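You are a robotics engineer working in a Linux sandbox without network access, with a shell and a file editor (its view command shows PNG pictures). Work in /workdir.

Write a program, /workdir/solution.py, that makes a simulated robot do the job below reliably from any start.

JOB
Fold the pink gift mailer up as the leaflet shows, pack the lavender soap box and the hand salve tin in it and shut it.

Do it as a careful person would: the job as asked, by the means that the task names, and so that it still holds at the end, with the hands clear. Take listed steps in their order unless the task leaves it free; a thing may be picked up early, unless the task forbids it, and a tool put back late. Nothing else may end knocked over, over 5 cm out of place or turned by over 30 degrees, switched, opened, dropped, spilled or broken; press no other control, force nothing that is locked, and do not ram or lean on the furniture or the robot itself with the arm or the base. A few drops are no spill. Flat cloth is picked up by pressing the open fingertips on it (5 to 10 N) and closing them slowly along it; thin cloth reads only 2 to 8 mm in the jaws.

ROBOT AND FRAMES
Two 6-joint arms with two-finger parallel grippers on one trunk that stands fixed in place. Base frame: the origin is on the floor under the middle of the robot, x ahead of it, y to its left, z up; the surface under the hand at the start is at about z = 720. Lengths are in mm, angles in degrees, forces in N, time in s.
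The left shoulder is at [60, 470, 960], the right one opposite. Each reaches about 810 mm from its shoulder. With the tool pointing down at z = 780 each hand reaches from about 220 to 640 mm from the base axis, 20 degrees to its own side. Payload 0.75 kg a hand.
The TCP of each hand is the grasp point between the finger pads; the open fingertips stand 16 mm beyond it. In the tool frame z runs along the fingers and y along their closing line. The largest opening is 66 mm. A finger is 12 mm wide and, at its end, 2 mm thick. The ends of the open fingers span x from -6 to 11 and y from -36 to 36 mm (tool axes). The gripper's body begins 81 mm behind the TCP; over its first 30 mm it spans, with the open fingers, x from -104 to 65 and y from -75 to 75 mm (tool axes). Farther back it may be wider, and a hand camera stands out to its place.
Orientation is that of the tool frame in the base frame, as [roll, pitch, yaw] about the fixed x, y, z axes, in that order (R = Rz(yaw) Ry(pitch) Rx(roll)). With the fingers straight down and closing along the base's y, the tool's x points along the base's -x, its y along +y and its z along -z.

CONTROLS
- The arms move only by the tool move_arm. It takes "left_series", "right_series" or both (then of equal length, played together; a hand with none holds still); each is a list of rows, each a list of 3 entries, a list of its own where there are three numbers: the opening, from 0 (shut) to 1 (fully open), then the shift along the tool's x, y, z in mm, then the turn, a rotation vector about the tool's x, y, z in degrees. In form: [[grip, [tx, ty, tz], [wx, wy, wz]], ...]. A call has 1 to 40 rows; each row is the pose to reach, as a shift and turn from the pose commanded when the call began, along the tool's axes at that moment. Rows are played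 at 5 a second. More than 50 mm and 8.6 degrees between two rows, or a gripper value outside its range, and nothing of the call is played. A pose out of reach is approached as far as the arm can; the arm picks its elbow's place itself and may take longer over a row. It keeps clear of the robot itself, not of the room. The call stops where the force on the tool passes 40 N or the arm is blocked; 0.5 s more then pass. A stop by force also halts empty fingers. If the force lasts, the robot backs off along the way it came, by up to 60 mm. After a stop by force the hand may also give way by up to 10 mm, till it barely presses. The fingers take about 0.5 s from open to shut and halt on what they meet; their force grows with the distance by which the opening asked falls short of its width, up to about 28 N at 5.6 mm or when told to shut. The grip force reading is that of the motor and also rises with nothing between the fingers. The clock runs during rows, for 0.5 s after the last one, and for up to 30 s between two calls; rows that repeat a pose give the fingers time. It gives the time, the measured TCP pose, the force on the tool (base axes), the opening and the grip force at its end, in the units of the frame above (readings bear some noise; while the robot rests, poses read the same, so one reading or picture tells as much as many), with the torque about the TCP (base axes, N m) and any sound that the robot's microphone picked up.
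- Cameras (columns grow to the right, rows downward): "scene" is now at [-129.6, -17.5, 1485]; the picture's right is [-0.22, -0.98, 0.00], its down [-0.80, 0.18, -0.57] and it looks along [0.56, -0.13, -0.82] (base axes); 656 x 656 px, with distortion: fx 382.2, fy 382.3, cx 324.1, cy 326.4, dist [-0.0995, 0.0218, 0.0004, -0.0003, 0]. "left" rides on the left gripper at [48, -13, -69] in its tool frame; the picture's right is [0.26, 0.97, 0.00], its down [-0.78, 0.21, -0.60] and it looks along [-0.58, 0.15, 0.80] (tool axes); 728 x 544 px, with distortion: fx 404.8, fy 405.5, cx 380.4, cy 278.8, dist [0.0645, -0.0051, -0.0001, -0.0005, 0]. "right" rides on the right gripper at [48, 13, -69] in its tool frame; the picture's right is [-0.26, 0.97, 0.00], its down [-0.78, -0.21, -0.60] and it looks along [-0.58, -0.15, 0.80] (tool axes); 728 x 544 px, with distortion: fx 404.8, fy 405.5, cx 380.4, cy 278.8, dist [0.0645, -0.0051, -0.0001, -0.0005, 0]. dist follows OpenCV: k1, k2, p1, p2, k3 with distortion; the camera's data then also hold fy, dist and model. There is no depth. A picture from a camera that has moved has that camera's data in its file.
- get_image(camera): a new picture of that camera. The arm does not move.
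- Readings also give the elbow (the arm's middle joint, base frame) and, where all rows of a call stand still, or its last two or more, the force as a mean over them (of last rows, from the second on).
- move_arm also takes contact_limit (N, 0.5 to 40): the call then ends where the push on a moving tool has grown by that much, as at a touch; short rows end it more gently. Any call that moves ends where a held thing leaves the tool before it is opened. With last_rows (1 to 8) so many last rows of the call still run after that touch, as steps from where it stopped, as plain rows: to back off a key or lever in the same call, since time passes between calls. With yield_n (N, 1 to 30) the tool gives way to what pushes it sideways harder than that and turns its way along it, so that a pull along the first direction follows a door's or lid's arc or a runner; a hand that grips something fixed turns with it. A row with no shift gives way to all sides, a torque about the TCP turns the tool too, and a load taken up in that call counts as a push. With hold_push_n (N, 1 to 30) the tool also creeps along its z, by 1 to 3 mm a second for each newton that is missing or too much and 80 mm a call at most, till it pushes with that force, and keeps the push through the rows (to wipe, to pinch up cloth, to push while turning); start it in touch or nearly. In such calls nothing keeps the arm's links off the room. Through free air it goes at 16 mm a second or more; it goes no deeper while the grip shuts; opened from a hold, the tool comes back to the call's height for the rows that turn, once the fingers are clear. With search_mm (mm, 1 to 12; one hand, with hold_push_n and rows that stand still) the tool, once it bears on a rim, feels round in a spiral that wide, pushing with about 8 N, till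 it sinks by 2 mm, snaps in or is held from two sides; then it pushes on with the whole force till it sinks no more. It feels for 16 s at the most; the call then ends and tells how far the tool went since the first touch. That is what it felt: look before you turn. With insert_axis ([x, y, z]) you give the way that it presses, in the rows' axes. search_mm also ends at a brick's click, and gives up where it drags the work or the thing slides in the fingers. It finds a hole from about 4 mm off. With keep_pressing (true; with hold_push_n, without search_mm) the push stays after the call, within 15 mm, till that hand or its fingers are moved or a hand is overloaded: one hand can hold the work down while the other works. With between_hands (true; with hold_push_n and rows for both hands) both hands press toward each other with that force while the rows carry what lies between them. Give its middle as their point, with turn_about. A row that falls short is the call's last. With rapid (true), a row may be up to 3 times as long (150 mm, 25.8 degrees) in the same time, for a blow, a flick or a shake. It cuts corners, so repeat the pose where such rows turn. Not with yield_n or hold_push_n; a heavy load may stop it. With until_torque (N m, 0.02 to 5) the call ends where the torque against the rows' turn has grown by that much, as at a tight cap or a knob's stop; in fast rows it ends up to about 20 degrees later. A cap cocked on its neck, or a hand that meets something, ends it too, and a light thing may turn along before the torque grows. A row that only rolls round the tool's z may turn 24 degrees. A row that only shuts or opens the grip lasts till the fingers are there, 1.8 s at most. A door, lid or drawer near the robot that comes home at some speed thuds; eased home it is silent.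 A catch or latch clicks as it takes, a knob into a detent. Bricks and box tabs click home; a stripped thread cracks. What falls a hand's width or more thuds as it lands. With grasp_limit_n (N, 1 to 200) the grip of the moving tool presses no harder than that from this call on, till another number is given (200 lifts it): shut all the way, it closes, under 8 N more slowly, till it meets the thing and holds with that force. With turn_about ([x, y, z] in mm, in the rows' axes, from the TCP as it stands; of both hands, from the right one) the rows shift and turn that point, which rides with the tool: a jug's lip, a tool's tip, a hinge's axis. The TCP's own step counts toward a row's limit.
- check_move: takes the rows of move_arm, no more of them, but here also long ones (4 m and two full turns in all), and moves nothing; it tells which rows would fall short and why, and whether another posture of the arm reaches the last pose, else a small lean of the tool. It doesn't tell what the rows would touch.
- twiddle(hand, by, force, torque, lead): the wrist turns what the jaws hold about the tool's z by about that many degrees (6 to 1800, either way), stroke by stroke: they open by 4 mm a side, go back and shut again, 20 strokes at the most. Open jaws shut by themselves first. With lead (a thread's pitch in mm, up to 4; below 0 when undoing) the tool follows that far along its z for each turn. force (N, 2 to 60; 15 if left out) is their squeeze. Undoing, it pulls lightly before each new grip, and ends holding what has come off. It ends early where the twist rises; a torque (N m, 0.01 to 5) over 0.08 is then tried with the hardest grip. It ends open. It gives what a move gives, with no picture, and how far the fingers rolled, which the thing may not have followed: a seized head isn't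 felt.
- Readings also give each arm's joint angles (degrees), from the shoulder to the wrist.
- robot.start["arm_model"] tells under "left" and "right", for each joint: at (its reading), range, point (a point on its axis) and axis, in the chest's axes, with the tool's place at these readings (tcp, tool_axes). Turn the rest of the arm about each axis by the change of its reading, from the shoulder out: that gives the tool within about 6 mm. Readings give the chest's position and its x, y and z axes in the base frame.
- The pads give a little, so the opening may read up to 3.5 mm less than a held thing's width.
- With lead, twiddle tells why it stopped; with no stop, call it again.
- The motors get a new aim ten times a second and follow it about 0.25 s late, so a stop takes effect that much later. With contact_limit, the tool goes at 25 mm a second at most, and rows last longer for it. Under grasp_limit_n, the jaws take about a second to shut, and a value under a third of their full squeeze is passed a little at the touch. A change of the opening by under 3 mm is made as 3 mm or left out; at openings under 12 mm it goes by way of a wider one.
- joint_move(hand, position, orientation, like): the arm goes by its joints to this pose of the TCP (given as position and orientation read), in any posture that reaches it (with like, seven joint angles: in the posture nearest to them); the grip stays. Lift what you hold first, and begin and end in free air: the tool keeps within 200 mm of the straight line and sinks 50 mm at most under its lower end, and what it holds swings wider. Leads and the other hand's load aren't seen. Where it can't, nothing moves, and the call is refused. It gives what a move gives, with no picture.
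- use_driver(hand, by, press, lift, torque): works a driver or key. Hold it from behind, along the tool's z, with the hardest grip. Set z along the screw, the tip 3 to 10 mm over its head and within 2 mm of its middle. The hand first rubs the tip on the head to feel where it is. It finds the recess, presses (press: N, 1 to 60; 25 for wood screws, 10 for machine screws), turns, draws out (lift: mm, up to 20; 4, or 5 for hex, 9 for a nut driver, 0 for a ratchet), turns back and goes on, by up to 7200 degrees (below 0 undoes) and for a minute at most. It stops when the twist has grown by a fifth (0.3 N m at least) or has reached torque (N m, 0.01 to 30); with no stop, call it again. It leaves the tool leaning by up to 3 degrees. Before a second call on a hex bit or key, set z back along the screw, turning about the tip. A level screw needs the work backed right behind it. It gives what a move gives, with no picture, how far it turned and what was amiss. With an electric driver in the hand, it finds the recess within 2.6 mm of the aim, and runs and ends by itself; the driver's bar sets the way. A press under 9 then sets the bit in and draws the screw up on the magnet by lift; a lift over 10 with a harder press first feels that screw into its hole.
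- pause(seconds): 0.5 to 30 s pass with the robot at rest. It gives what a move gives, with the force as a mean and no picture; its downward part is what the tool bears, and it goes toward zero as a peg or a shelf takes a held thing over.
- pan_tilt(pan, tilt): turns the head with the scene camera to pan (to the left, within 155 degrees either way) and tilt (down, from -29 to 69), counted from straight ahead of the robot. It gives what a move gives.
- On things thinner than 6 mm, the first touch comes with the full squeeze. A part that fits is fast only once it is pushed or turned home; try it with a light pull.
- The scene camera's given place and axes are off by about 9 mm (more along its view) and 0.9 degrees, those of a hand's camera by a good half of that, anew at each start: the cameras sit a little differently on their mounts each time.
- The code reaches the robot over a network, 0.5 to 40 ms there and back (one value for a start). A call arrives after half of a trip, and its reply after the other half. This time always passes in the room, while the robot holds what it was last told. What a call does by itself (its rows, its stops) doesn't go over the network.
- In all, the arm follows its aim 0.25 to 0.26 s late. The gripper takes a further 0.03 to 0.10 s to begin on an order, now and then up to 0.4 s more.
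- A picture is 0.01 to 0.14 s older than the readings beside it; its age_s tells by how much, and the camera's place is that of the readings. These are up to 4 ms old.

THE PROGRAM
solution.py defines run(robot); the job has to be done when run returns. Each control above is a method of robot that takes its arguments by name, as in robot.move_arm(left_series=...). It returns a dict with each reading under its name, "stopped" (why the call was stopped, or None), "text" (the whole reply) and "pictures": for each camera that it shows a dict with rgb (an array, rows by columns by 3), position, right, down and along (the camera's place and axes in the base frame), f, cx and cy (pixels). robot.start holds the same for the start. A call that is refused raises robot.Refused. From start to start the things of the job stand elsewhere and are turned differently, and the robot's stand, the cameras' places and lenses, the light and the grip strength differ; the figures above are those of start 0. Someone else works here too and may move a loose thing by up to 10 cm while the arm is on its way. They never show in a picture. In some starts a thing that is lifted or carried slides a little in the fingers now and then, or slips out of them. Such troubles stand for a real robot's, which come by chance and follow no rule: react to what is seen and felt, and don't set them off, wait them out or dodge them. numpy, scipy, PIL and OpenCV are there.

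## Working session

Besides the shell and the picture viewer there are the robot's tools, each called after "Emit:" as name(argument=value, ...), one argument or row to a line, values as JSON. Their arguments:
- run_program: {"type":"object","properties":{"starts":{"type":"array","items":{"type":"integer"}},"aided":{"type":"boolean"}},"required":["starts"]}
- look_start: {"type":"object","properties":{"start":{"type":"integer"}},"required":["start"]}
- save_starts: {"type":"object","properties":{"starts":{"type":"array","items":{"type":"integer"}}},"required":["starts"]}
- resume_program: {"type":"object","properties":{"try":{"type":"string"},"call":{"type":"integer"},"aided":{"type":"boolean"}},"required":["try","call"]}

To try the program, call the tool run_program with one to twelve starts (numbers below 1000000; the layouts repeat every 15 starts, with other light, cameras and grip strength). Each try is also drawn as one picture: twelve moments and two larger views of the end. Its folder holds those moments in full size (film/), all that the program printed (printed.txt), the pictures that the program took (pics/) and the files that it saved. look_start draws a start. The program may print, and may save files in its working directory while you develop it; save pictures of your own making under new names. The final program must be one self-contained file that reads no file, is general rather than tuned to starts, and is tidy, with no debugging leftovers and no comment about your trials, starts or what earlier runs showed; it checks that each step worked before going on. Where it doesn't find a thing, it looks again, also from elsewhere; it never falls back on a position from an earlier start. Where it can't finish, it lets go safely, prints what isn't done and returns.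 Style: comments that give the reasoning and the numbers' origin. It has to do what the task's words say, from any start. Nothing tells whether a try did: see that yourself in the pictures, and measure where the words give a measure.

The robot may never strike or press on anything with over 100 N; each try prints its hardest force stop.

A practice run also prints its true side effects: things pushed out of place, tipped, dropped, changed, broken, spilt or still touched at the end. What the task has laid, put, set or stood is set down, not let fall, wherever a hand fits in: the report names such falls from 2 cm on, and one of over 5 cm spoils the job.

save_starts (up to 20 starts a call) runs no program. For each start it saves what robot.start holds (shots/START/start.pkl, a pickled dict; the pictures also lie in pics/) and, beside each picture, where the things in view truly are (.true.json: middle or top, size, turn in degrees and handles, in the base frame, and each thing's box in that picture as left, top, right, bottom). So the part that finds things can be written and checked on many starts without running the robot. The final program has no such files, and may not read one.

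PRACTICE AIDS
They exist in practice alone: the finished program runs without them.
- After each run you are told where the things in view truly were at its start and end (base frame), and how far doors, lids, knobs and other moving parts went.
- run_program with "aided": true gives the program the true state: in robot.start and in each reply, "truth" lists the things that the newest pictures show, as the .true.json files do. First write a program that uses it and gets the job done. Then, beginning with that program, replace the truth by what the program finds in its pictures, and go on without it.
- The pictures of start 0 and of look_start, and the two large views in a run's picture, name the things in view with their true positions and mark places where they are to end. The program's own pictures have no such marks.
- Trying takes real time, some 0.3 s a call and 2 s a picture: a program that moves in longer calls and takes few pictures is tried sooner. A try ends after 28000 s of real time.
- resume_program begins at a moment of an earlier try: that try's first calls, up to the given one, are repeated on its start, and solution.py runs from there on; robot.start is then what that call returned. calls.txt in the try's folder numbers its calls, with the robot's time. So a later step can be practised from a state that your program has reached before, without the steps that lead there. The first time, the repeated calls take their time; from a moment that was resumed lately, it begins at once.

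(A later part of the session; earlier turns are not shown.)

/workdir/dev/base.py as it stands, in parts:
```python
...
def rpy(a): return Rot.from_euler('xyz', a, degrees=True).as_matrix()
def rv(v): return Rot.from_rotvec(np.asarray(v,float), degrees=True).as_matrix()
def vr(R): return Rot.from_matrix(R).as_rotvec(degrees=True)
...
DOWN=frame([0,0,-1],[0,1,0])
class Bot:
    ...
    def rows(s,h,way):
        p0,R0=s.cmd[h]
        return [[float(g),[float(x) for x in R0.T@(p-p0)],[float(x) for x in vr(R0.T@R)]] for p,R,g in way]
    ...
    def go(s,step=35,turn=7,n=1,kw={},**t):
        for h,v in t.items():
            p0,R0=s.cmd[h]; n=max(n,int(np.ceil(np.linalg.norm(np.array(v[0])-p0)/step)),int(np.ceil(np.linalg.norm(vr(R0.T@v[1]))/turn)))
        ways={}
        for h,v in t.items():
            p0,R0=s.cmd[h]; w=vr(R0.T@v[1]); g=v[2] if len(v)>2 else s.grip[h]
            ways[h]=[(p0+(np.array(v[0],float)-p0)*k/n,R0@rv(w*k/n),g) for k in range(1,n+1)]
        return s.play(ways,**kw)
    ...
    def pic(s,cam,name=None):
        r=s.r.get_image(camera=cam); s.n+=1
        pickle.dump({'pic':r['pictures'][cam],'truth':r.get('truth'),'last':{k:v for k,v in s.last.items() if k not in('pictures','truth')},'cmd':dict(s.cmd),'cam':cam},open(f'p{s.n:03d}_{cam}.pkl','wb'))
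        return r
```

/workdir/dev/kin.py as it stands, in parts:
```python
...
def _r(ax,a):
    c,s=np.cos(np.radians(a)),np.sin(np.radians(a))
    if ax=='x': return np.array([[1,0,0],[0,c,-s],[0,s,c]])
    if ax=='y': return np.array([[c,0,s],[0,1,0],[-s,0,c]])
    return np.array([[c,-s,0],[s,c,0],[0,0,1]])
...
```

View /workdir/pics/m.png

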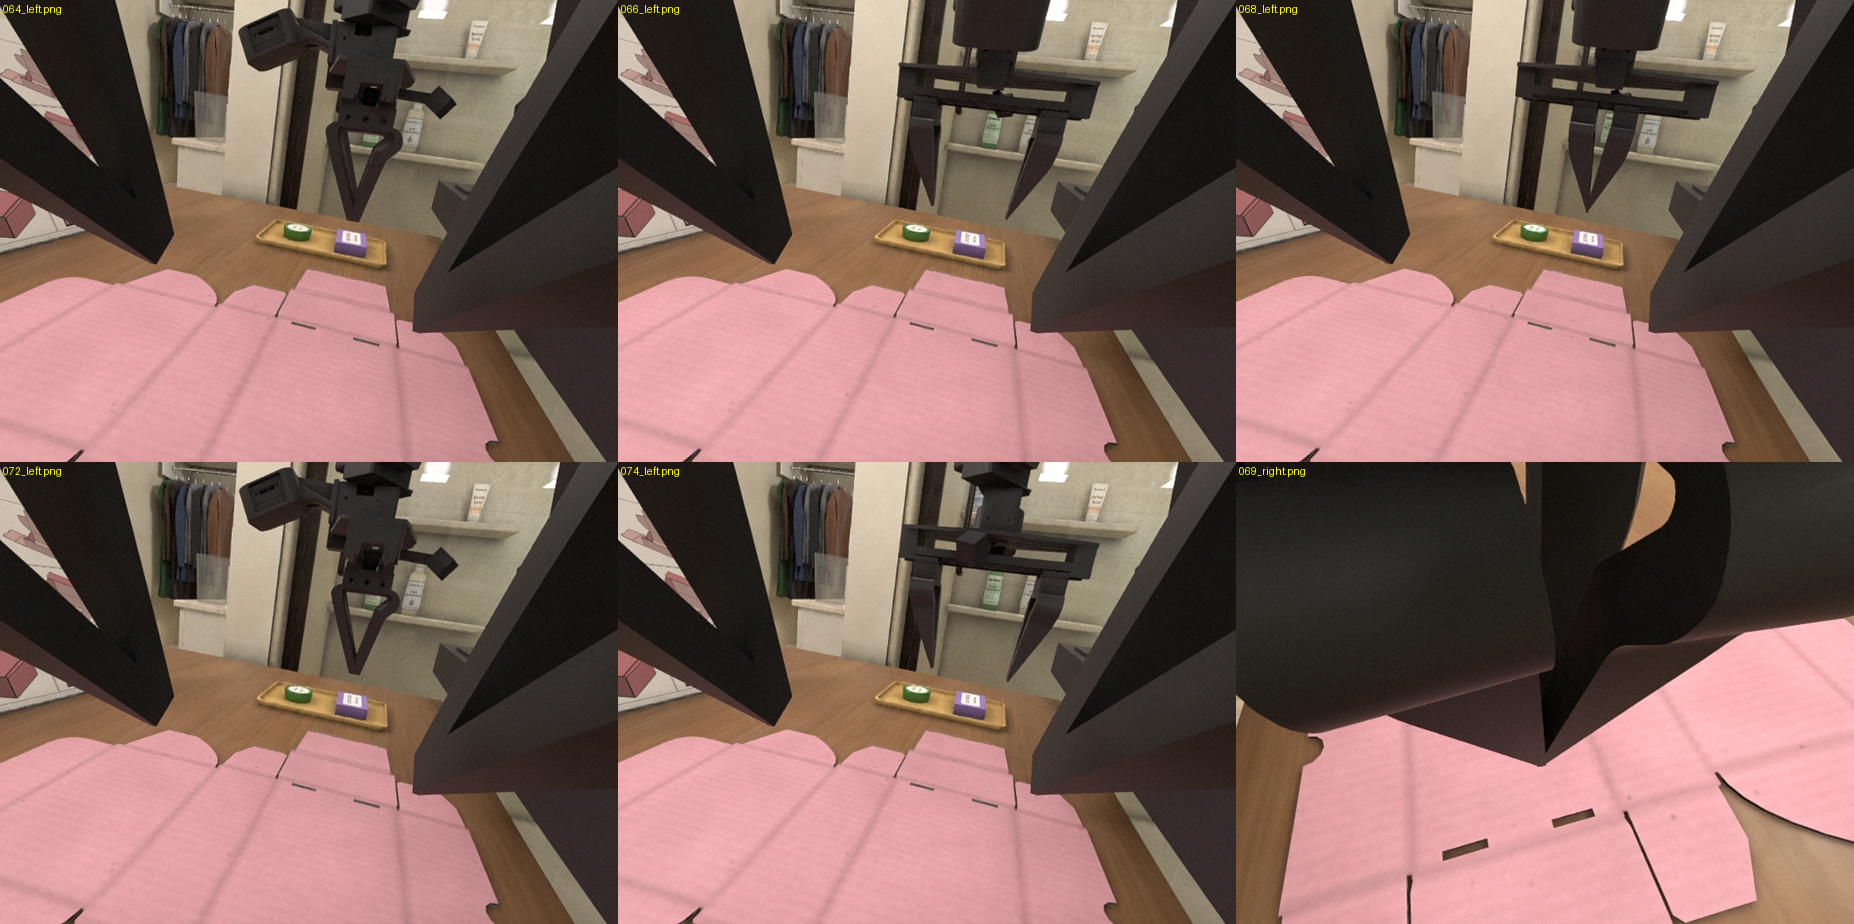

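```bash
cd /workdir; cat > dev/vis0.py <<'EOF'
exec(open('/workdir/dev/base.py').read());exec(open('/workdir/dev/kin.py').read())
import glob,json
def camof(pic): return np.array(pic['position'],float),np.column_stack([pic['right'],pic['down'],pic['along']])
def proj(pic,C,R,P):
    X=(np.asarray(P,float)-C)@R; z=np.maximum(X[...,2],1e-3); x=X[...,0]/z; y=X[...,1]/z; k1,k2,p1,p2,k3=pic['dist']; r=np.minimum(x*x+y*y,3)
    d=1+k1*r+k2*r*r
    return np.stack([pic['f']*(x*d+2*p1*x*y+p2*(r+2*x*x))+pic['cx'],pic['fy']*(y*d+p1*(r+2*y*y)+2*p2*x*y)+pic['cy']],-1)
def boxpose(truth):
    T={t['name']:t for t in (truth['things'] if isinstance(truth,dict) else truth)}
    m=T['pink gift mailer']; return np.array([m['centre'][0],m['centre'][1],720.]),_r('z',m['yaw'])
def rect(pic,C,R,lim=(-250,250,-150,310),s=2,z=2.7):
    u,v=np.meshgrid(np.arange(lim[0],lim[1],1/s),np.arange(lim[3],lim[2],-1/s))
    P=np.stack([u,v,np.full_like(u,z)],-1); uv=proj(pic,C,R,P).astype(np.float32)
    return cv2.remap(pic['rgb'],uv[...,0],uv[...,1],cv2.INTER_CUBIC)
def save(im,f='/workdir/pics/m.png'): cv2.imwrite(f,im[...,::-1])
EOF
python3 - <<'EOF'
exec(open('/workdir/dev/vis0.py').read())
o,Rb=np.array([320.7,-16.2,720]),_r('z',-89.3)
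ims=[]
for n in (39,41,43,45,49,53):
    d=pickle.load(open(f'runs/005_start12/p{n:03d}_left.pkl','rb')); C,R=camof(d['pic'])
    ims.append(rect(d['pic'],Rb.T@(C-o),Rb.T@R,s=1.2))
print(type(d['truth']))
save(np.vstack([np.hstack(ims[:3]),np.hstack(ims[3:])]))
EOF
```

```text
<class 'list'>
```

View /workdir/pics/m.png

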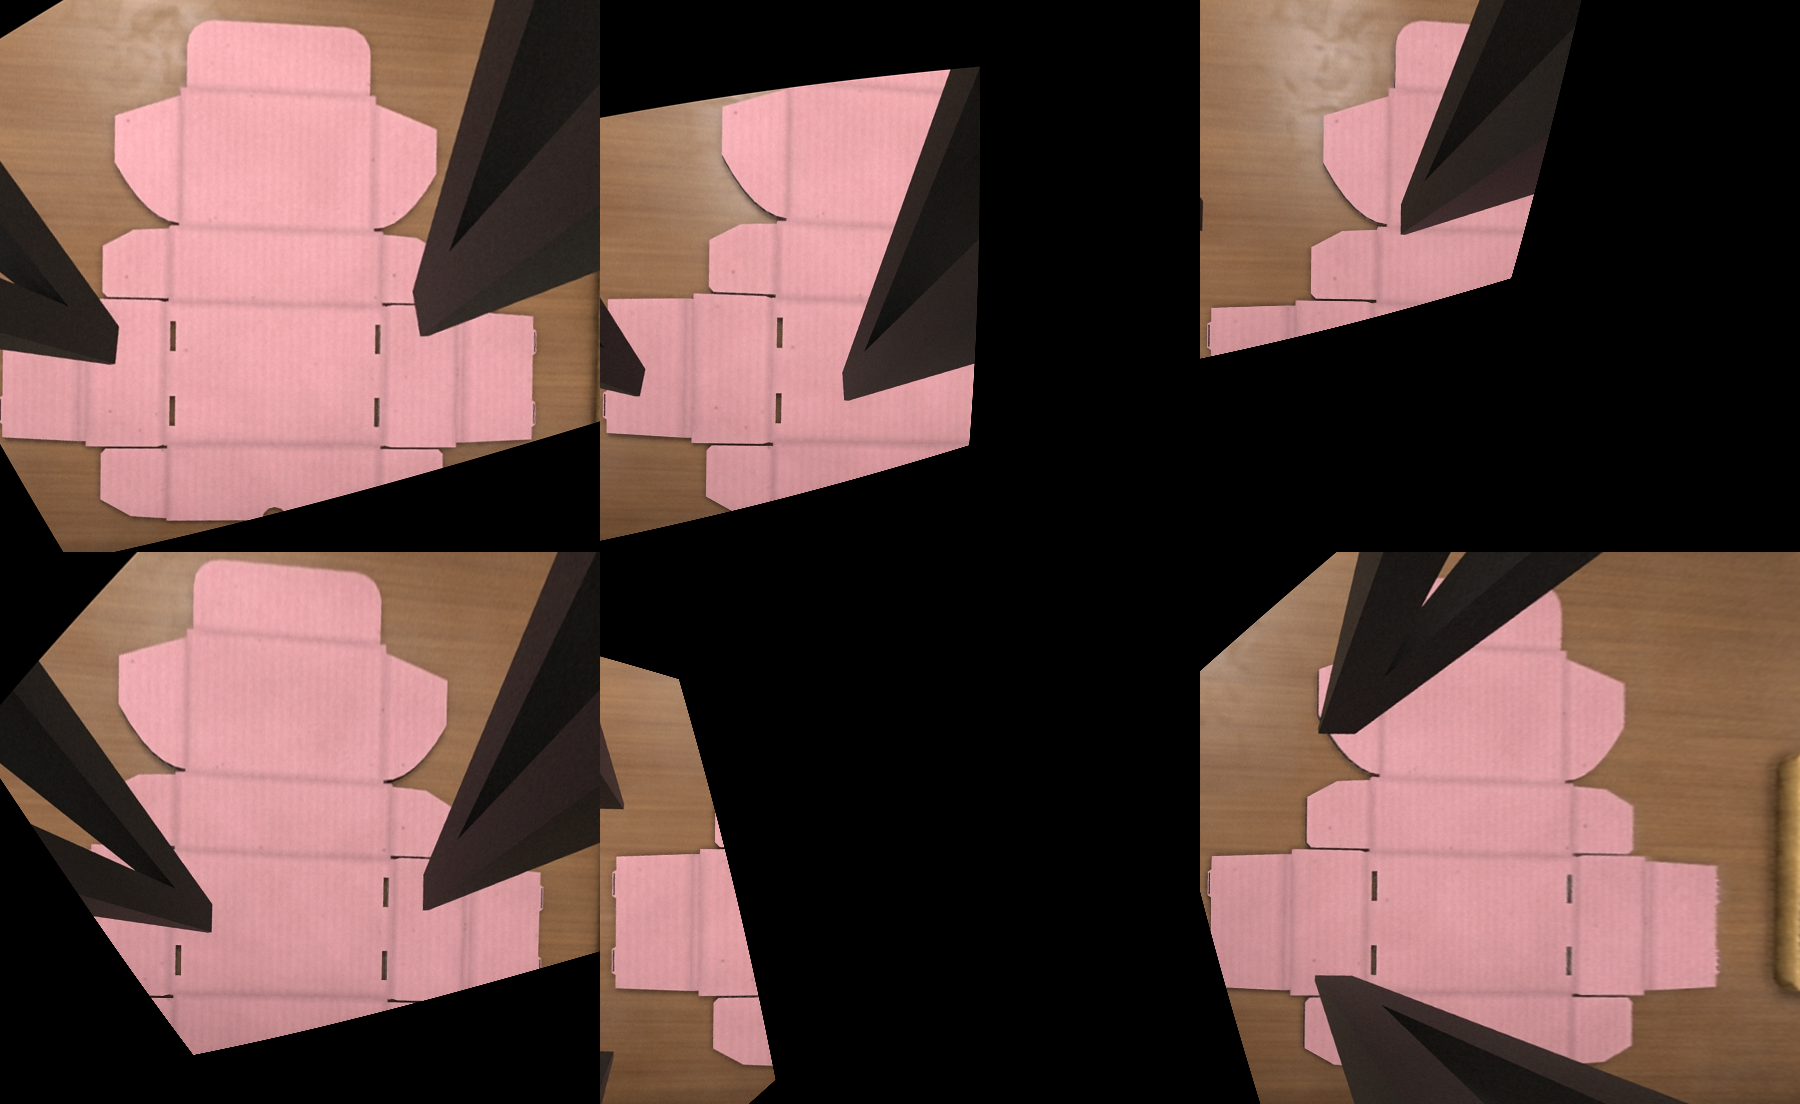

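```bash
cd /workdir; python3 - <<'EOF'
exec(open('/workdir/dev/vis0.py').read())
ims=[]
for n,c in ((47,(250,0,550,220)),(41,(440,120,728,340)),(45,(250,0,550,220)),(43,(230,0,530,220))):
    d=pickle.load(open(f'runs/005_start12/p{n:03d}_left.pkl','rb'))
    im=d['pic']['rgb']
    ims.append(cv2.resize(im,None,fx=1.2,fy=1.2,interpolation=cv2.INTER_CUBIC))
save(np.vstack([np.hstack(ims[:2]),np.hstack(ims[2:])]))
EOF
```

```text
(no output)
```

View /workdir/pics/m.png

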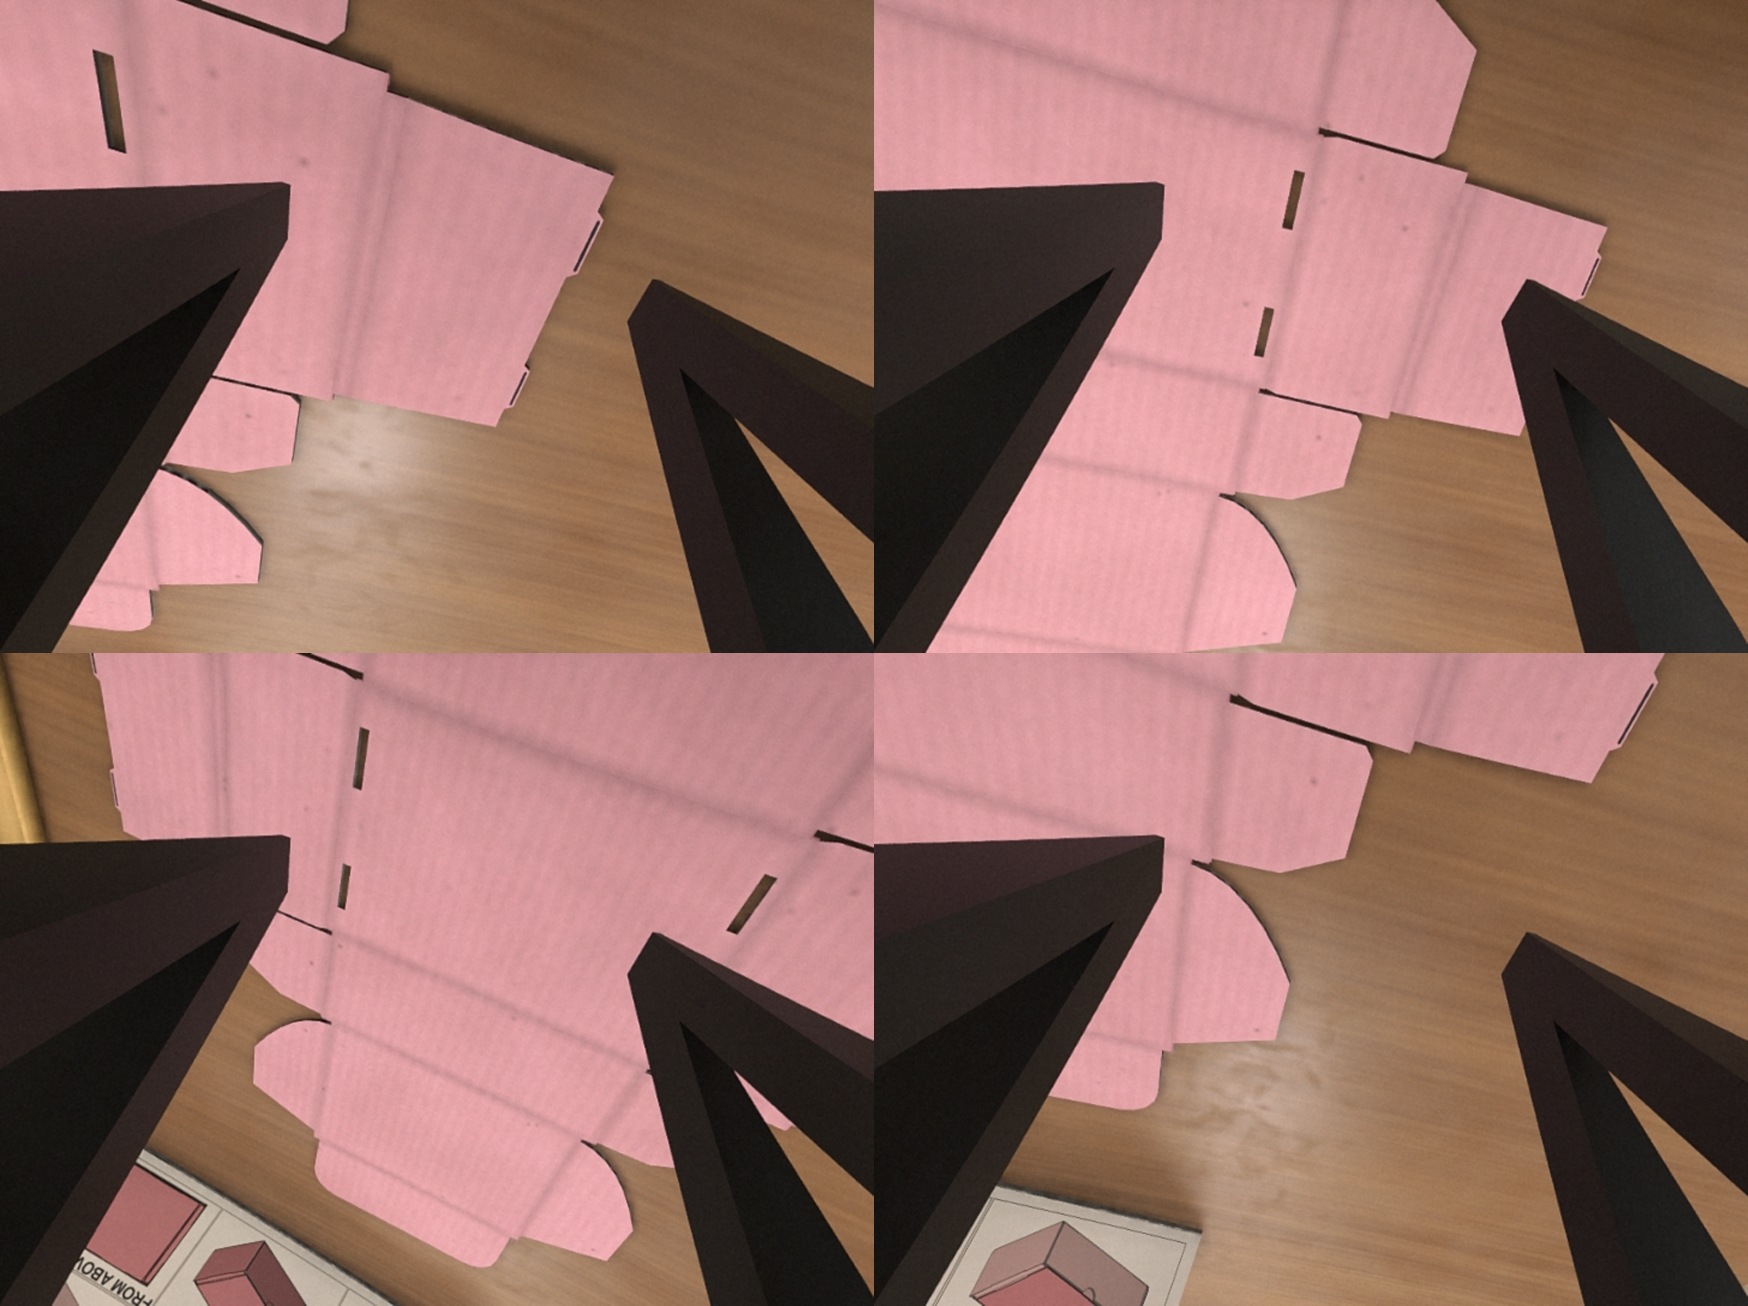

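```bash
cd /workdir; cat > dev/bundle.py <<'EOF'
exec(open('/workdir/dev/vis0.py').read())
from scipy.optimize import least_squares
from scipy.ndimage import map_coordinates
np.set_printoptions(precision=2)
def pinkness(rgb):
    f=cv2.GaussianBlur(rgb.astype(np.float32),(0,0),0.7)
    return f[...,2]*1.0+0.0*f[...,0]
def masks(rgb):
    f=cv2.GaussianBlur(rgb.astype(np.float32),(0,0),1.0); r,g,b=f[...,0],f[...,1],f[...,2]
    pink=(b>0.9*g)&(r>1.15*g)&(r>110)
    dark=cv2.morphologyEx((f.max(-1)<85).astype(np.uint8),cv2.MORPH_OPEN,np.ones((11,11),np.uint8))
    return pink,cv2.dilate(dark,np.ones((13,13),np.uint8))>0
# half outline as free segments (a,b), pink on the left of a->b
V=dict(f0=(11,-121),f1=(89.7,-121),e0=(92,120),e1=(120,118.5),e2=(144,105),e3=(144,65),e4=(141,61.5),e5=(95,61.5),
 o0=(96,59.5),o1=(156,59.5),i0=(158,55.5),i1=(224,53),i2=(224,0),s0=(83.5,19),s1=(88,43),
 w0=(84,123.5),w1=(95,126),w2=(106,134),w3=(116,146),w4=(125,161),w5=(134,180),w6=(134,214),w7=(84,233),
 t0=(76,240),t1=(76,274),t2=(70.7,286.7),t3=(58,292))
K=list(V); X0=np.array([V[k] for k in K],float)
def segs(X):
    v={k:X[i] for i,k in enumerate(K)}; m=lambda p:p*[1,-1]; S=[]
    S.append((np.array([12,v['f0'][1]]),np.array([88,v['f0'][1]])))
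    for a,b in (('e1','e0'),('e2','e1'),('e3','e2'),('e4','e3'),('e5','e4'),('o1','o0'),('i1','i0')):
        S.append((v[a],v[b])); S.append((m(v[b]),m(v[a])))
    x=v['i1'][0]; S+= [(np.array([x,-15]),np.array([x,15])),(np.array([x,44]),np.array([x,52])),(np.array([x,-52]),np.array([x,-44]))]
    (a,b),(c,d)=v['s0'],v['s1']
    for p,q in (((a,b),(a,d)),((a,d),(c,d)),((c,d),(c,b)),((c,b),(a,b))):
        p,q=np.array(p),np.array(q); S.append((p,q)); S.append((m(q),m(p)))
    for i in range(7): S.append((v[f'w{i}'],v[f'w{i+1}']))
    for i in range(3): S.append((v[f't{i}'],v[f't{i+1}']))
    S.append((v['t3'],np.array([0,v['t3'][1]])))
    S+=[(b*[-1,1],a*[-1,1]) for a,b in S]
    return np.array(S)
S0=segs(X0); IDX=[];T=[]
for i,(a,b) in enumerate(S0):
    L=np.linalg.norm(b-a); n=max(1,int(L/3.5))
    for t in (np.arange(n)+.5)/n: IDX.append(i);T.append(0.1+0.8*t)
IDX=np.array(IDX);T=np.array(T)[:,None]
def pts(X):
    S=segs(X)[IDX]; P=S[:,0]*(1-T)+S[:,1]*T; d=S[:,1]-S[:,0]; d/=np.linalg.norm(d,axis=1)[:,None]
    z=np.full((len(P),1),2.7); return np.hstack([P,z]),np.hstack([d,0*z]),np.stack([d[:,1],-d[:,0],0*z[:,0]],1)
def match(im,C,R,X,w):
    P,D,N=pts(X); pic=im['pic']; a=proj(pic,C,R,P); t=proj(pic,C,R,P+D*.5)-a; t/=np.linalg.norm(t,axis=1)[:,None]+1e-9
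    n=np.stack([t[:,1],-t[:,0]],1); n*=np.sign(((proj(pic,C,R,P+N*.5)-a)*n).sum(1))[:,None]
    s=np.arange(-w-3,w+3.01,.5); Q=a[:,None]+n[:,None]*s[None,:,None]
    g=lambda I,o=1,cv=0:map_coordinates(I,[Q[...,1],Q[...,0]],order=o,cval=cv)
    B=g(im['B']); pk=g(im['pink'],0); bad=g(im['bad'],0,1)
    G=np.zeros_like(B); G[:,2:-2]=B[:,:-4]-B[:,4:]; G[:,6:]*=pk[:,:-6]; G[:,:6]=0;G[:,-6:]=0; G[bad>0]=0
    sc=G*np.exp(-.5*(s/w)**2); j=np.clip(sc.argmax(1),1,len(s)-2); i=np.arange(len(a))
    ok=(G[i,j]>25)&(bad[:,len(s)//2]==0)&(((P-C)@R)[:,2]>20)
    off=.5*(G[i,j-1]-G[i,j+1])/(G[i,j-1]-2*G[i,j]+G[i,j+1]-1e-6); e=a+n*(s[j]+.5*np.clip(off,-1,1))[:,None]
    return ok,e,n
def fitpose(im,C,R,X,ws=(30,25,18,12,8,5,3,3)):
    for w in ws:
        ok,e,n=match(im,C,R,X,w); P=pts(X)[0][ok]
        f=lambda x:np.r_[((proj(im['pic'],C+x[:3],rv(x[3:])@R,P)-e[ok])*n[ok]).sum(1),x[:3]*.02,x[3:]*.1]
        r=least_squares(f,np.zeros(6),loss='cauchy',f_scale=w/4); C=C+r.x[:3];R=rv(r.x[3:])@R
    return C,R,np.median(np.abs(r.fun)),ok.sum()
def prep(pic):
    pink,bad=masks(pic['rgb']); bad[:4]=bad[-4:]=bad[:,:4]=bad[:,-4:]=True
    return dict(pic=pic,B=pinkness(pic['rgb']),pink=pink.astype(np.uint8),bad=bad.astype(np.uint8))
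def coarse(im,C,R,X):
    S=segs(X); 
    if 'M' not in globals():
        pass
    best=(-1,None)
    P,D,N=pts(X); I=P-3*N; O=P+5*N
    for yaw in range(-6,7,2):
      for dx in range(-36,37,4):
        for dy in range(-36,37,4):
            Rz=_r('z',yaw); C2=C+[dx,dy,0]; R2=Rz@R; sc=0
            for Q,sg in ((I,1),(O,-1)):
                a=proj(im['pic'],C2,R2,Q[::3]).round().astype(int); k=(a[:,0]>=0)&(a[:,0]<728)&(a[:,1]>=0)&(a[:,1]<544); a=a[k]
                sc+=(sg*(im['pink'][a[:,1],a[:,0]]-.5)*(1-im['bad'][a[:,1],a[:,0]])).sum()
            if sc>best[0]: best=(sc,C2,R2)
    return best[1:]
if __name__=='__main__':
    ims=[]
    o,Rb=np.array([320.7,-16.2,720]),_r('z',-89.3)
    L=[(pickle.load(open(f'runs/005_start12/p{n:03d}_left.pkl','rb'))['pic'],o,Rb) for n in (39,41,43,45,49,53,55)]
    for i in range(15):
        if i==11: continue
        s=pickle.load(open(f'shots/{i}/start.pkl','rb')); L.append((s['pictures']['left'],*boxpose(json.load(open(f'shots/{i}/pics/000_scene.true.json')))))
    for pic,o,Rb in L:
        im=prep(pic); C,R=camof(pic); C0,R0=Rb.T@(C-o),Rb.T@R
        C,R=coarse(im,C0,R0,X0); C,R,m,k=fitpose(im,C,R,X0,(12,10,8,5,3,3)); im.update(C=C,R=R); print(Rb@(C-C0),Rb@vr(R@R0.T),m,k)
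        if m<.7 and k>150: ims.append(im)
    X=X0.copy()
    for it in range(5):
        M=[match(im,im['C'],im['R'],X,4 if it<3 else 2.5) for im in ims]
        def f(x):
            Xn=X+x.reshape(-1,2); P=pts(Xn)[0]
            return np.concatenate([((proj(im['pic'],im['C'],im['R'],P[ok])-e[ok])*n[ok]).sum(1) for im,(ok,e,n) in zip(ims,M)]+[(Xn-X0).ravel()*.3])
        r=least_squares(f,np.zeros(X.size),loss='cauchy',f_scale=.7); X=X+r.x.reshape(-1,2)
        ms=[]
        for im in ims: im['C'],im['R'],m,k=fitpose(im,im['C'],im['R'],X,(4,3)); ms.append(m)
        print(it,np.mean(ms))
    print({k:tuple(x.round(1).tolist()) for k,x in zip(K,X)})
    acc=0;wt=0
    for im in ims:
        a=rect(im['pic'],im['C'],im['R'],s=4).astype(np.float32); w=rect(dict(im['pic'],rgb=np.dstack([1-im['bad']]*3)),im['C'],im['R'],s=4).astype(np.float32)
        acc=acc+a*w; wt=wt+w
    A=(acc/(wt+1e-6)); pickle.dump((A.astype(np.float32),X),open('dev/avg.pkl','wb'))
    g=A[...,1]
    def valley(prof,x0,lo,hi):
        x=x0; k=(x>lo)&(x<hi); p=prof[k]; base=np.linspace(p[0],p[-1],len(p)); d=np.maximum(base-p,0)**2; return (x[k]*d).sum()/d.sum()
    u=np.arange(-250,250,.25); v=np.arange(310,-150,-.25)
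    pv=g[:,(abs(u)<60)].mean(1); print('v creases',[valley(pv,v,c-9,c+9) for c in (-59,59,122,236.5)])
    pu=g[abs(v)<15].mean(0); print('u creases',[valley(pu,u,c-11,c+11) for c in (-159.5,-93,93,159.5)])
    pu=g[(v>150)&(v<220)].mean(0); print('wing',[valley(pu,u,c-9,c+9) for c in (-81.7,81.7)])
    pu=g[(v>75)&(v<110)].mean(0); print('ear',[valley(pu,u,c-9,c+9) for c in (-89.7,89.7)])
    save(cv2.resize(A.clip(0,255).astype(np.uint8),None,fx=.6,fy=.6,interpolation=cv2.INTER_AREA))
EOF
time python3 dev/bundle.py
```

```text
[ 3.56 -7.38 -2.3 ] [-2.26  0.27  0.54] 0.4397527450936113 449
[-4.89 -5.98 -7.98] [-2.63 -1.11  0.77] 0.43288674051578435 201
[  2.11 -18.36   3.34] [0.96 0.61 0.83] 0.4770761486125258 145
[ 4.14 -4.16 -1.3 ] [-2.94  0.63  0.71] 0.49162065118254566 242
[11.76  0.45 -9.68] [-2.48  3.28  0.75] 0.310599928799794 108
[-4.21 -9.23 -8.49] [-2.56 -0.24  0.77] 0.4267099932841365 400
[-1.95 -9.08 -1.27] [-1.39 -1.03  2.14] 0.35900243627403927 272
[-12.56  -9.     6.38] [-2.3  -2.51 -0.05] 0.396358804360673 341
[2.19 6.82 0.68] [ 0.75  1.3  -0.01] 0.4939280322539886 337
[-5.5  -0.5  -6.02] [-0.36 -0.53  0.23] 0.4569270661862369 305
[-2.38 13.29  0.5 ] [-2.38  2.07  0.56] 0.40568201100123974 297
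[ 4.21  4.79 -9.63] [ 4.37 -1.82  3.41] 0.5200461942179073 252
[15.35  7.    6.99] [-2.89  5.29  1.94] 0.5097625621627493 242
[  6.4   -5.15 -10.51] [ 2.82 -2.94 -2.01] 0.6314905004210897 279
[-3.72  8.33 -2.2 ] [-0.52  0.55 -1.55] 0.4041565092907277 273
[10.33 11.04 -7.58] [ 0.93  1.95 -2.06] 0.580996840062398 277
[1.45 6.44 2.18] [-0.12  1.89 -0.6 ] 0.40490375893512554 348
[-2.63  1.83  4.44] [-2.7   1.39  1.02] 0.3900131548658896 435
[ 2.37  1.14 -1.97] [-3.14  1.44 -0.24] 0.5714484150612927 359
[-3.31  1.66 -4.55] [-1.1  -2.26 -3.51] 0.4926772424585188 313
[ 2.9  -5.84  4.72] [ 0.89 -0.28 -0.9 ] 0.679412669168753 290
0 0.1753106999936078
1 0.10103443221541072
2 0.08486229142927276
3 0.07924285553704019
4 0.07698473667867933
{'f0': (11.0, -121.1), 'f1': (89.7, -121.0), 'e0': (91.9, 119.0), 'e1': (118.9, 117.2), 'e2': (143.9, 103.3), 'e3': (143.8, 65.9), 'e4': (140.0, 61.9), 'e5': (95.0, 61.9), 'o0': (96.0, 59.9), 'o1': (156.0, 60.1), 'i0': (158.0, 56.1), 'i1': (222.5, 53.0), 'i2': (224.0, 0.0), 's0': (83.9, 18.6), 's1': (88.2, 43.0), 'w0': (83.9, 123.8), 'w1': (95.4, 126.9), 'w2': (107.2, 134.9), 'w3': (117.1, 145.1), 'w4': (126.4, 157.7), 'w5': (135.1, 172.1), 'w6': (135.2, 209.9), 'w7': (83.7, 228.1), 't0': (77.0, 240.0), 't1': (77.0, 274.6), 't2': (70.9, 285.6), 't3': (59.7, 291.8)}
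v creases [np.float64(-57.87569636802435), np.float64(58.81857589736414), np.float64(120.8848637937852), np.float64(234.64137591251412)]
u creases [np.float64(-159.27747138911988), np.float64(-92.57623280465907), np.float64(92.73392731622042), np.float64(158.52001939066704)]
wing [np.float64(-81.36613342177851), np.float64(81.15308471483404)]
ear [np.float64(-89.1439578960503), np.float64(88.750057092418)]
real	0m17.910s
user	0m18.597s
sys	0m2.598s
```

View /workdir/pics/m.png

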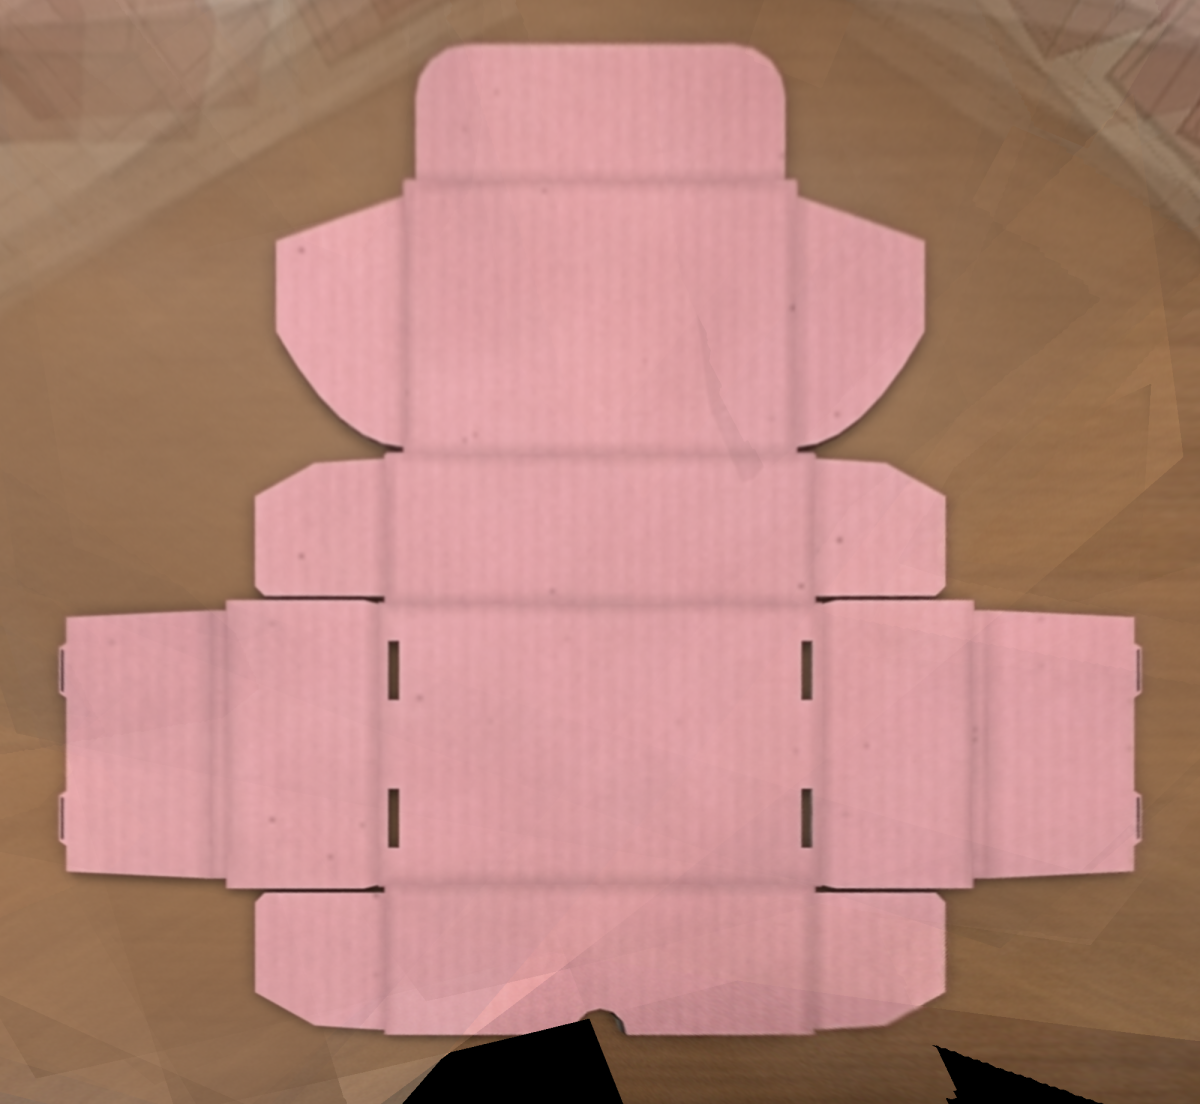

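```bash
cd /workdir; python3 - <<'EOF'
exec(open('/workdir/dev/bundle.py').read().replace("__name__=='__main__'","False"))
X=pickle.load(open('dev/avg.pkl','rb'))[1]*1.007
o,Rb=np.array([320.7,-16.2,720]),_r('z',-89.3)
out=[]
for n,ax in ((62,0),(59,1),(57,1)):
    d=pickle.load(open(f'runs/005_start12/p{n:03d}_left.pkl','rb')); pic=d['pic']; im=prep(pic); C,R=camof(pic); C0,R0=Rb.T@(C-o),Rb.T@R
    C,R=coarse(im,C0,R0,X); C,R,m,k=fitpose(im,C,R,X,(12,10,8,5,3,3)); C=o+Rb@C;R=Rb@R
    p=np.array(d['last']['right_position']);Rt=rpy(d['last']['right_orientation'])
    a,z=np.meshgrid(np.arange(-120,120,1/2.5),np.arange(-220,40,1/2.5))
    P=p+a[...,None]*Rt[:,ax]+z[...,None]*Rt[:,2]
    uv=proj(pic,C,R,P).astype(np.float32); I=cv2.remap(pic['rgb'],uv[...,0],uv[...,1],cv2.INTER_CUBIC)
    I=(255*(I/255.)**.55).astype(np.uint8)
    for t in range(-120,121,20):
        cv2.line(I,(int((t+120)*2.5),0),(int((t+120)*2.5),649),(0,255,0) if t else (255,0,0),1); cv2.putText(I,str(t),(int((t+120)*2.5),645),0,.35,(0,0,255))
    for t in range(-220,41,20):
        cv2.line(I,(0,int((t+220)*2.5)),(599,int((t+220)*2.5)),(0,255,0) if t else (255,0,0),1); cv2.putText(I,str(t),(0,int((t+220)*2.5)),0,.35,(0,0,255))
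    out.append(I)
save(np.hstack(out))
EOF
cat > dev/e1.py <<'EOF'
def run(robot):
    b=Bot(robot)
    b.go(left=([330,300,950],DOWN),right=([330,-300,950],DOWN))
    def chk(h,pts):
        r=robot.check_move(**{h+'_series':b.rows(h,[(np.array(p,float),R,0.) for p,R in pts])}); return r
    r=chk('right',[([330,-100,760],DOWN)]+[([x,-100,740],DOWN) for x in range(280,100,-10)]); print(r['text'],r.keys())
    for nm,R in (('yaw180',rv([0,0,179])@DOWN),('yaw90',rv([0,0,90])@DOWN),('tilt20',rv([0,-20,0])@DOWN),('tilt40',rv([0,-40,0])@DOWN),('roll45',rv([45,0,0])@DOWN)):
        r=chk('right',[([330,-100,760],R)]+[([x,-100,740],R) for x in range(320,100,-10)]); print(nm,r['text'][:500])
    r=chk('right',[([330,-100,960],DOWN),([100,-100,960],DOWN)]+[([100,-100,z],DOWN) for z in range(940,780,-10)]); print(r['text'][:500])
    b.go(left=([330,60,800],DOWN))
    r=chk('right',[([330,-200,800],DOWN)]+[([330,y,800],DOWN) for y in range(-190,40,10)]); print(r['text'][:500])
EOF
cat dev/base.py dev/kin.py dev/e1.py > solution.py
```

```text
(no output)
```

View /workdir/pics/m.png

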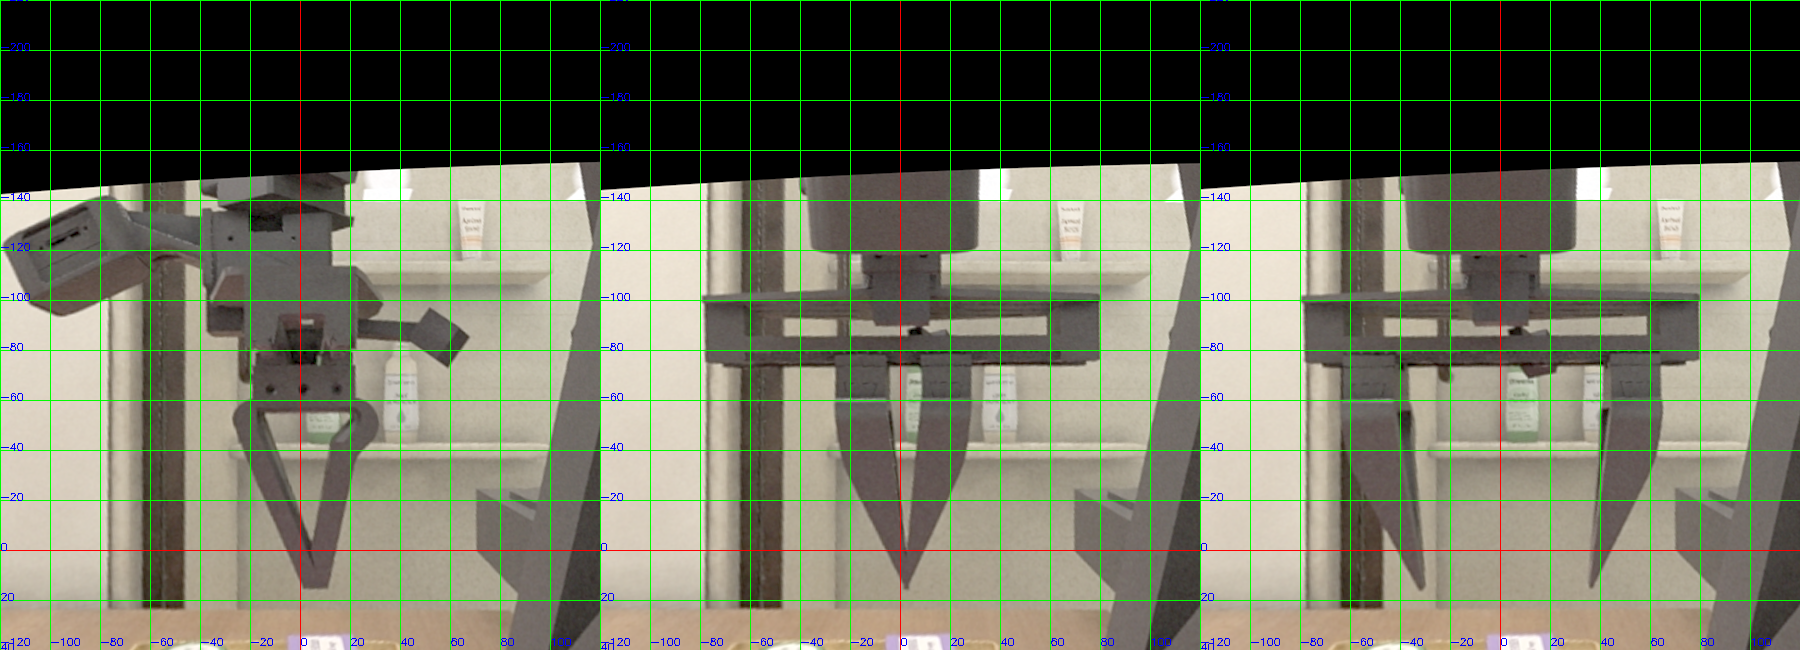

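Emit:
run_program(
  starts=[12],
  aided=true,
)

```text
start 12: the program ran to its end; ended at 5 s after 10 calls; force stops 0; side effects: none; picture: runs/006_start12/film.png
truly, at the start (base frame, mm): pink gift mailer middle [321.0, -16.0, 721.0], turned -89.0 degrees; lavender soap box middle [329.0, -363.0, 733.0], turned -86.0 degrees; pink gift mailer inside top [325.0, -16.0, 723.0], turned -89.0 degrees; hand salve tin middle [422.0, -363.0, 732.0], turned -90.0 degrees; pink gift mailer front wall middle [231.0, -18.0, 721.0], turned to 0.0 degrees (shut 90.0, open 0.0); pink gift mailer right front ear middle [233.0, -134.0, 721.0], turned to -0.0 degrees (shut 90.0, open 0.0); pink gift mailer right outer wall middle [322.0, -141.0, 721.0], turned to -0.0 degrees (shut 90.0, open 0.0); pink gift mailer back wall middle [411.0, -15.0, 721.0], turned to -0.0 degrees (shut 90.0, open 0.0); pink gift mailer left front ear middle [230.0, 99.0, 721.0], turned to -0.0 degrees (shut 90.0, open 0.0); pink gift mailer right wall top middle [323.0, -176.0, 721.0], turned to 0.0 degrees (shut 90.0, open 0.0); pink gift mailer left outer wall middle [319.0, 109.0, 721.0], turned to -0.0 degrees (shut 90.0, open 0.0); pink gift mailer right back ear middle [411.0, -131.0, 721.0], turned to 0.0 degrees (shut 90.0, open 0.0); outer shower door middle [168.0, -645.0, 944.0], slid to 0.0 (shut 0.0, open 580.0); bamboo gift tray middle [374.0, -363.0, 725.0], turned -90.0 degrees; pink gift mailer right inner wall middle [323.0, -210.0, 721.0], turned to 0.0 degrees (shut 90.0, open 0.0); pink gift mailer left wall top middle [319.0, 144.0, 721.0], turned to 0.0 degrees (shut 90.0, open 0.0)
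truly, at the end (base frame, mm): pink gift mailer middle [321.0, -16.0, 721.0], turned -89.0 degrees; lavender soap box middle [329.0, -363.0, 733.0], turned -86.0 degrees; pink gift mailer inside top [325.0, -16.0, 723.0], turned -89.0 degrees; hand salve tin middle [422.0, -363.0, 732.0], turned -90.0 degrees; pink gift mailer left outer wall middle [319.0, 109.0, 721.0], turned to -0.0 degrees (shut 90.0, open 0.0); pink gift mailer left wall top middle [319.0, 144.0, 721.0], turned to 0.0 degrees (shut 90.0, open 0.0); pink gift mailer left back ear middle [408.0, 101.0, 721.0], turned to 0.0 degrees (shut 90.0, open 0.0); pink gift mailer left front ear middle [230.0, 99.0, 721.0], turned to -0.0 degrees (shut 90.0, open 0.0); pink gift mailer back wall middle [411.0, -15.0, 721.0], turned to -0.0 degrees (shut 90.0, open 0.0); pink gift mailer front wall middle [231.0, -18.0, 721.0], turned to 0.0 degrees (shut 90.0, open 0.0); pink gift mailer left inner wall middle [318.0, 178.0, 721.0], turned to 0.0 degrees (shut 90.0, open 0.0); pink gift mailer left lid wing middle [499.0, 91.0, 721.0], turned to 0.0 degrees (shut 90.0, open 0.0); pink gift mailer lid middle [500.0, -14.0, 721.0], turned to -0.0 degrees (shut 90.0, open 0.0); pink gift mailer right outer wall middle [322.0, -141.0, 721.0], turned to -0.0 degrees (shut 90.0, open 0.0); pink gift mailer right back ear middle [411.0, -131.0, 721.0], turned to 0.0 degrees (shut 90.0, open 0.0); pink gift mailer right front ear middle [233.0, -134.0, 721.0], turned to -0.0 degrees (shut 90.0, open 0.0)
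truly, parts that move: pink gift mailer front wall turns from 90 (shut) to 0 (open) degrees: 0 at the start, 0 to 0 on the way, 0 at the end; pink gift mailer right front ear turns from 90 (shut) to 0 (open) degrees: -0 at the start, -0 to -0 on the way, -0 at the end; pink gift mailer right outer wall turns from 90 (shut) to 0 (open) degrees: -0 at the start, -0 to -0 on the way, -0 at the end; pink gift mailer back wall turns from 90 (shut) to 0 (open) degrees: -0 at the start, -0 to -0 on the way, -0 at the end; pink gift mailer left front ear turns from 90 (shut) to 0 (open) degrees: -0 at the start, -0 to -0 on the way, -0 at the end; pink gift mailer right wall top turns from 90 (shut) to 0 (open) degrees: 0 at the start, 0 to 0 on the way, 0 at the end; pink gift mailer left outer wall turns from 90 (shut) to 0 (open) degrees: -0 at the start, -0 to -0 on the way, -0 at the end; pink gift mailer right back ear turns from 90 (shut) to 0 (open) degrees: 0 at the start, 0 to 0 on the way, 0 at the end
right hand would fall short: row 7, 8, 9, 10, 11, 12, 13, 14, 15, 16, 17, 18, 19 (row 7: the arm would meet the robot's body; short by 9.0 mm and 0.0 degrees; no clear posture reaches the last pose from here) dict_keys(['stopped', 'text', 'right hand would fall short', 'truth', 'pictures'])
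yaw180 right hand would fall short: row 14, 15, 16, 17, 18, 19, 20, 21, 22, 23 (row 14: the arm would meet the robot's body; short by 13.0 mm and 0.0 degrees; no clear posture reaches the last pose from here)
yaw90 right hand would fall short: row 10, 11, 12, 13, 14, 15, 16, 17, 18, 19, 20, 21, 22, 23 (row 10: the arm would meet the robot's body; short by 10.0 mm and 0.0 degrees; no clear posture reaches the last pose from here)
tilt20 right hand would fall short: row 9, 10, 11, 12, 13, 14, 15, 16, 17, 18, 19, 20, 21, 22, 23 (row 9: the arm would meet the robot's body; short by 12.0 mm and 0.0 degrees; no clear posture reaches the last pose from here)
tilt40 right hand would fall short: row 4, 5, 6, 7, 8, 9, 10, 11, 12, 13, 14, 15, 16, 17, 18, 19, 20, 21, 22, 23 (row 4: the arm would meet the robot's body; short by 4.0 mm and 0.0 degrees; no clear posture reaches the last pose from here)
roll45 right hand would fall short: row 11, 12, 13, 14, 15, 16, 17, 18, 19, 20, 21, 22, 23 (row 11: the arm would meet the robot's body; short by 9.0 mm and 0.0 degrees; no clear posture reaches the last pose from here)
right hand would fall short: row 13, 14, 15, 16, 17, 18 (row 13: the arm would meet the robot's body; short by 10.0 mm and 0.0 degrees; no clear posture reaches the last pose from here)
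right hand would fall short: row 19, 20, 21, 22, 23, 24 (row 19: the arm would meet the other arm; short by 7.0 mm and 0.0 degrees; no clear posture reaches the last pose from here; it does with the tool turned by [21.0, 21.0, 0.0] degrees about the base axes)
```

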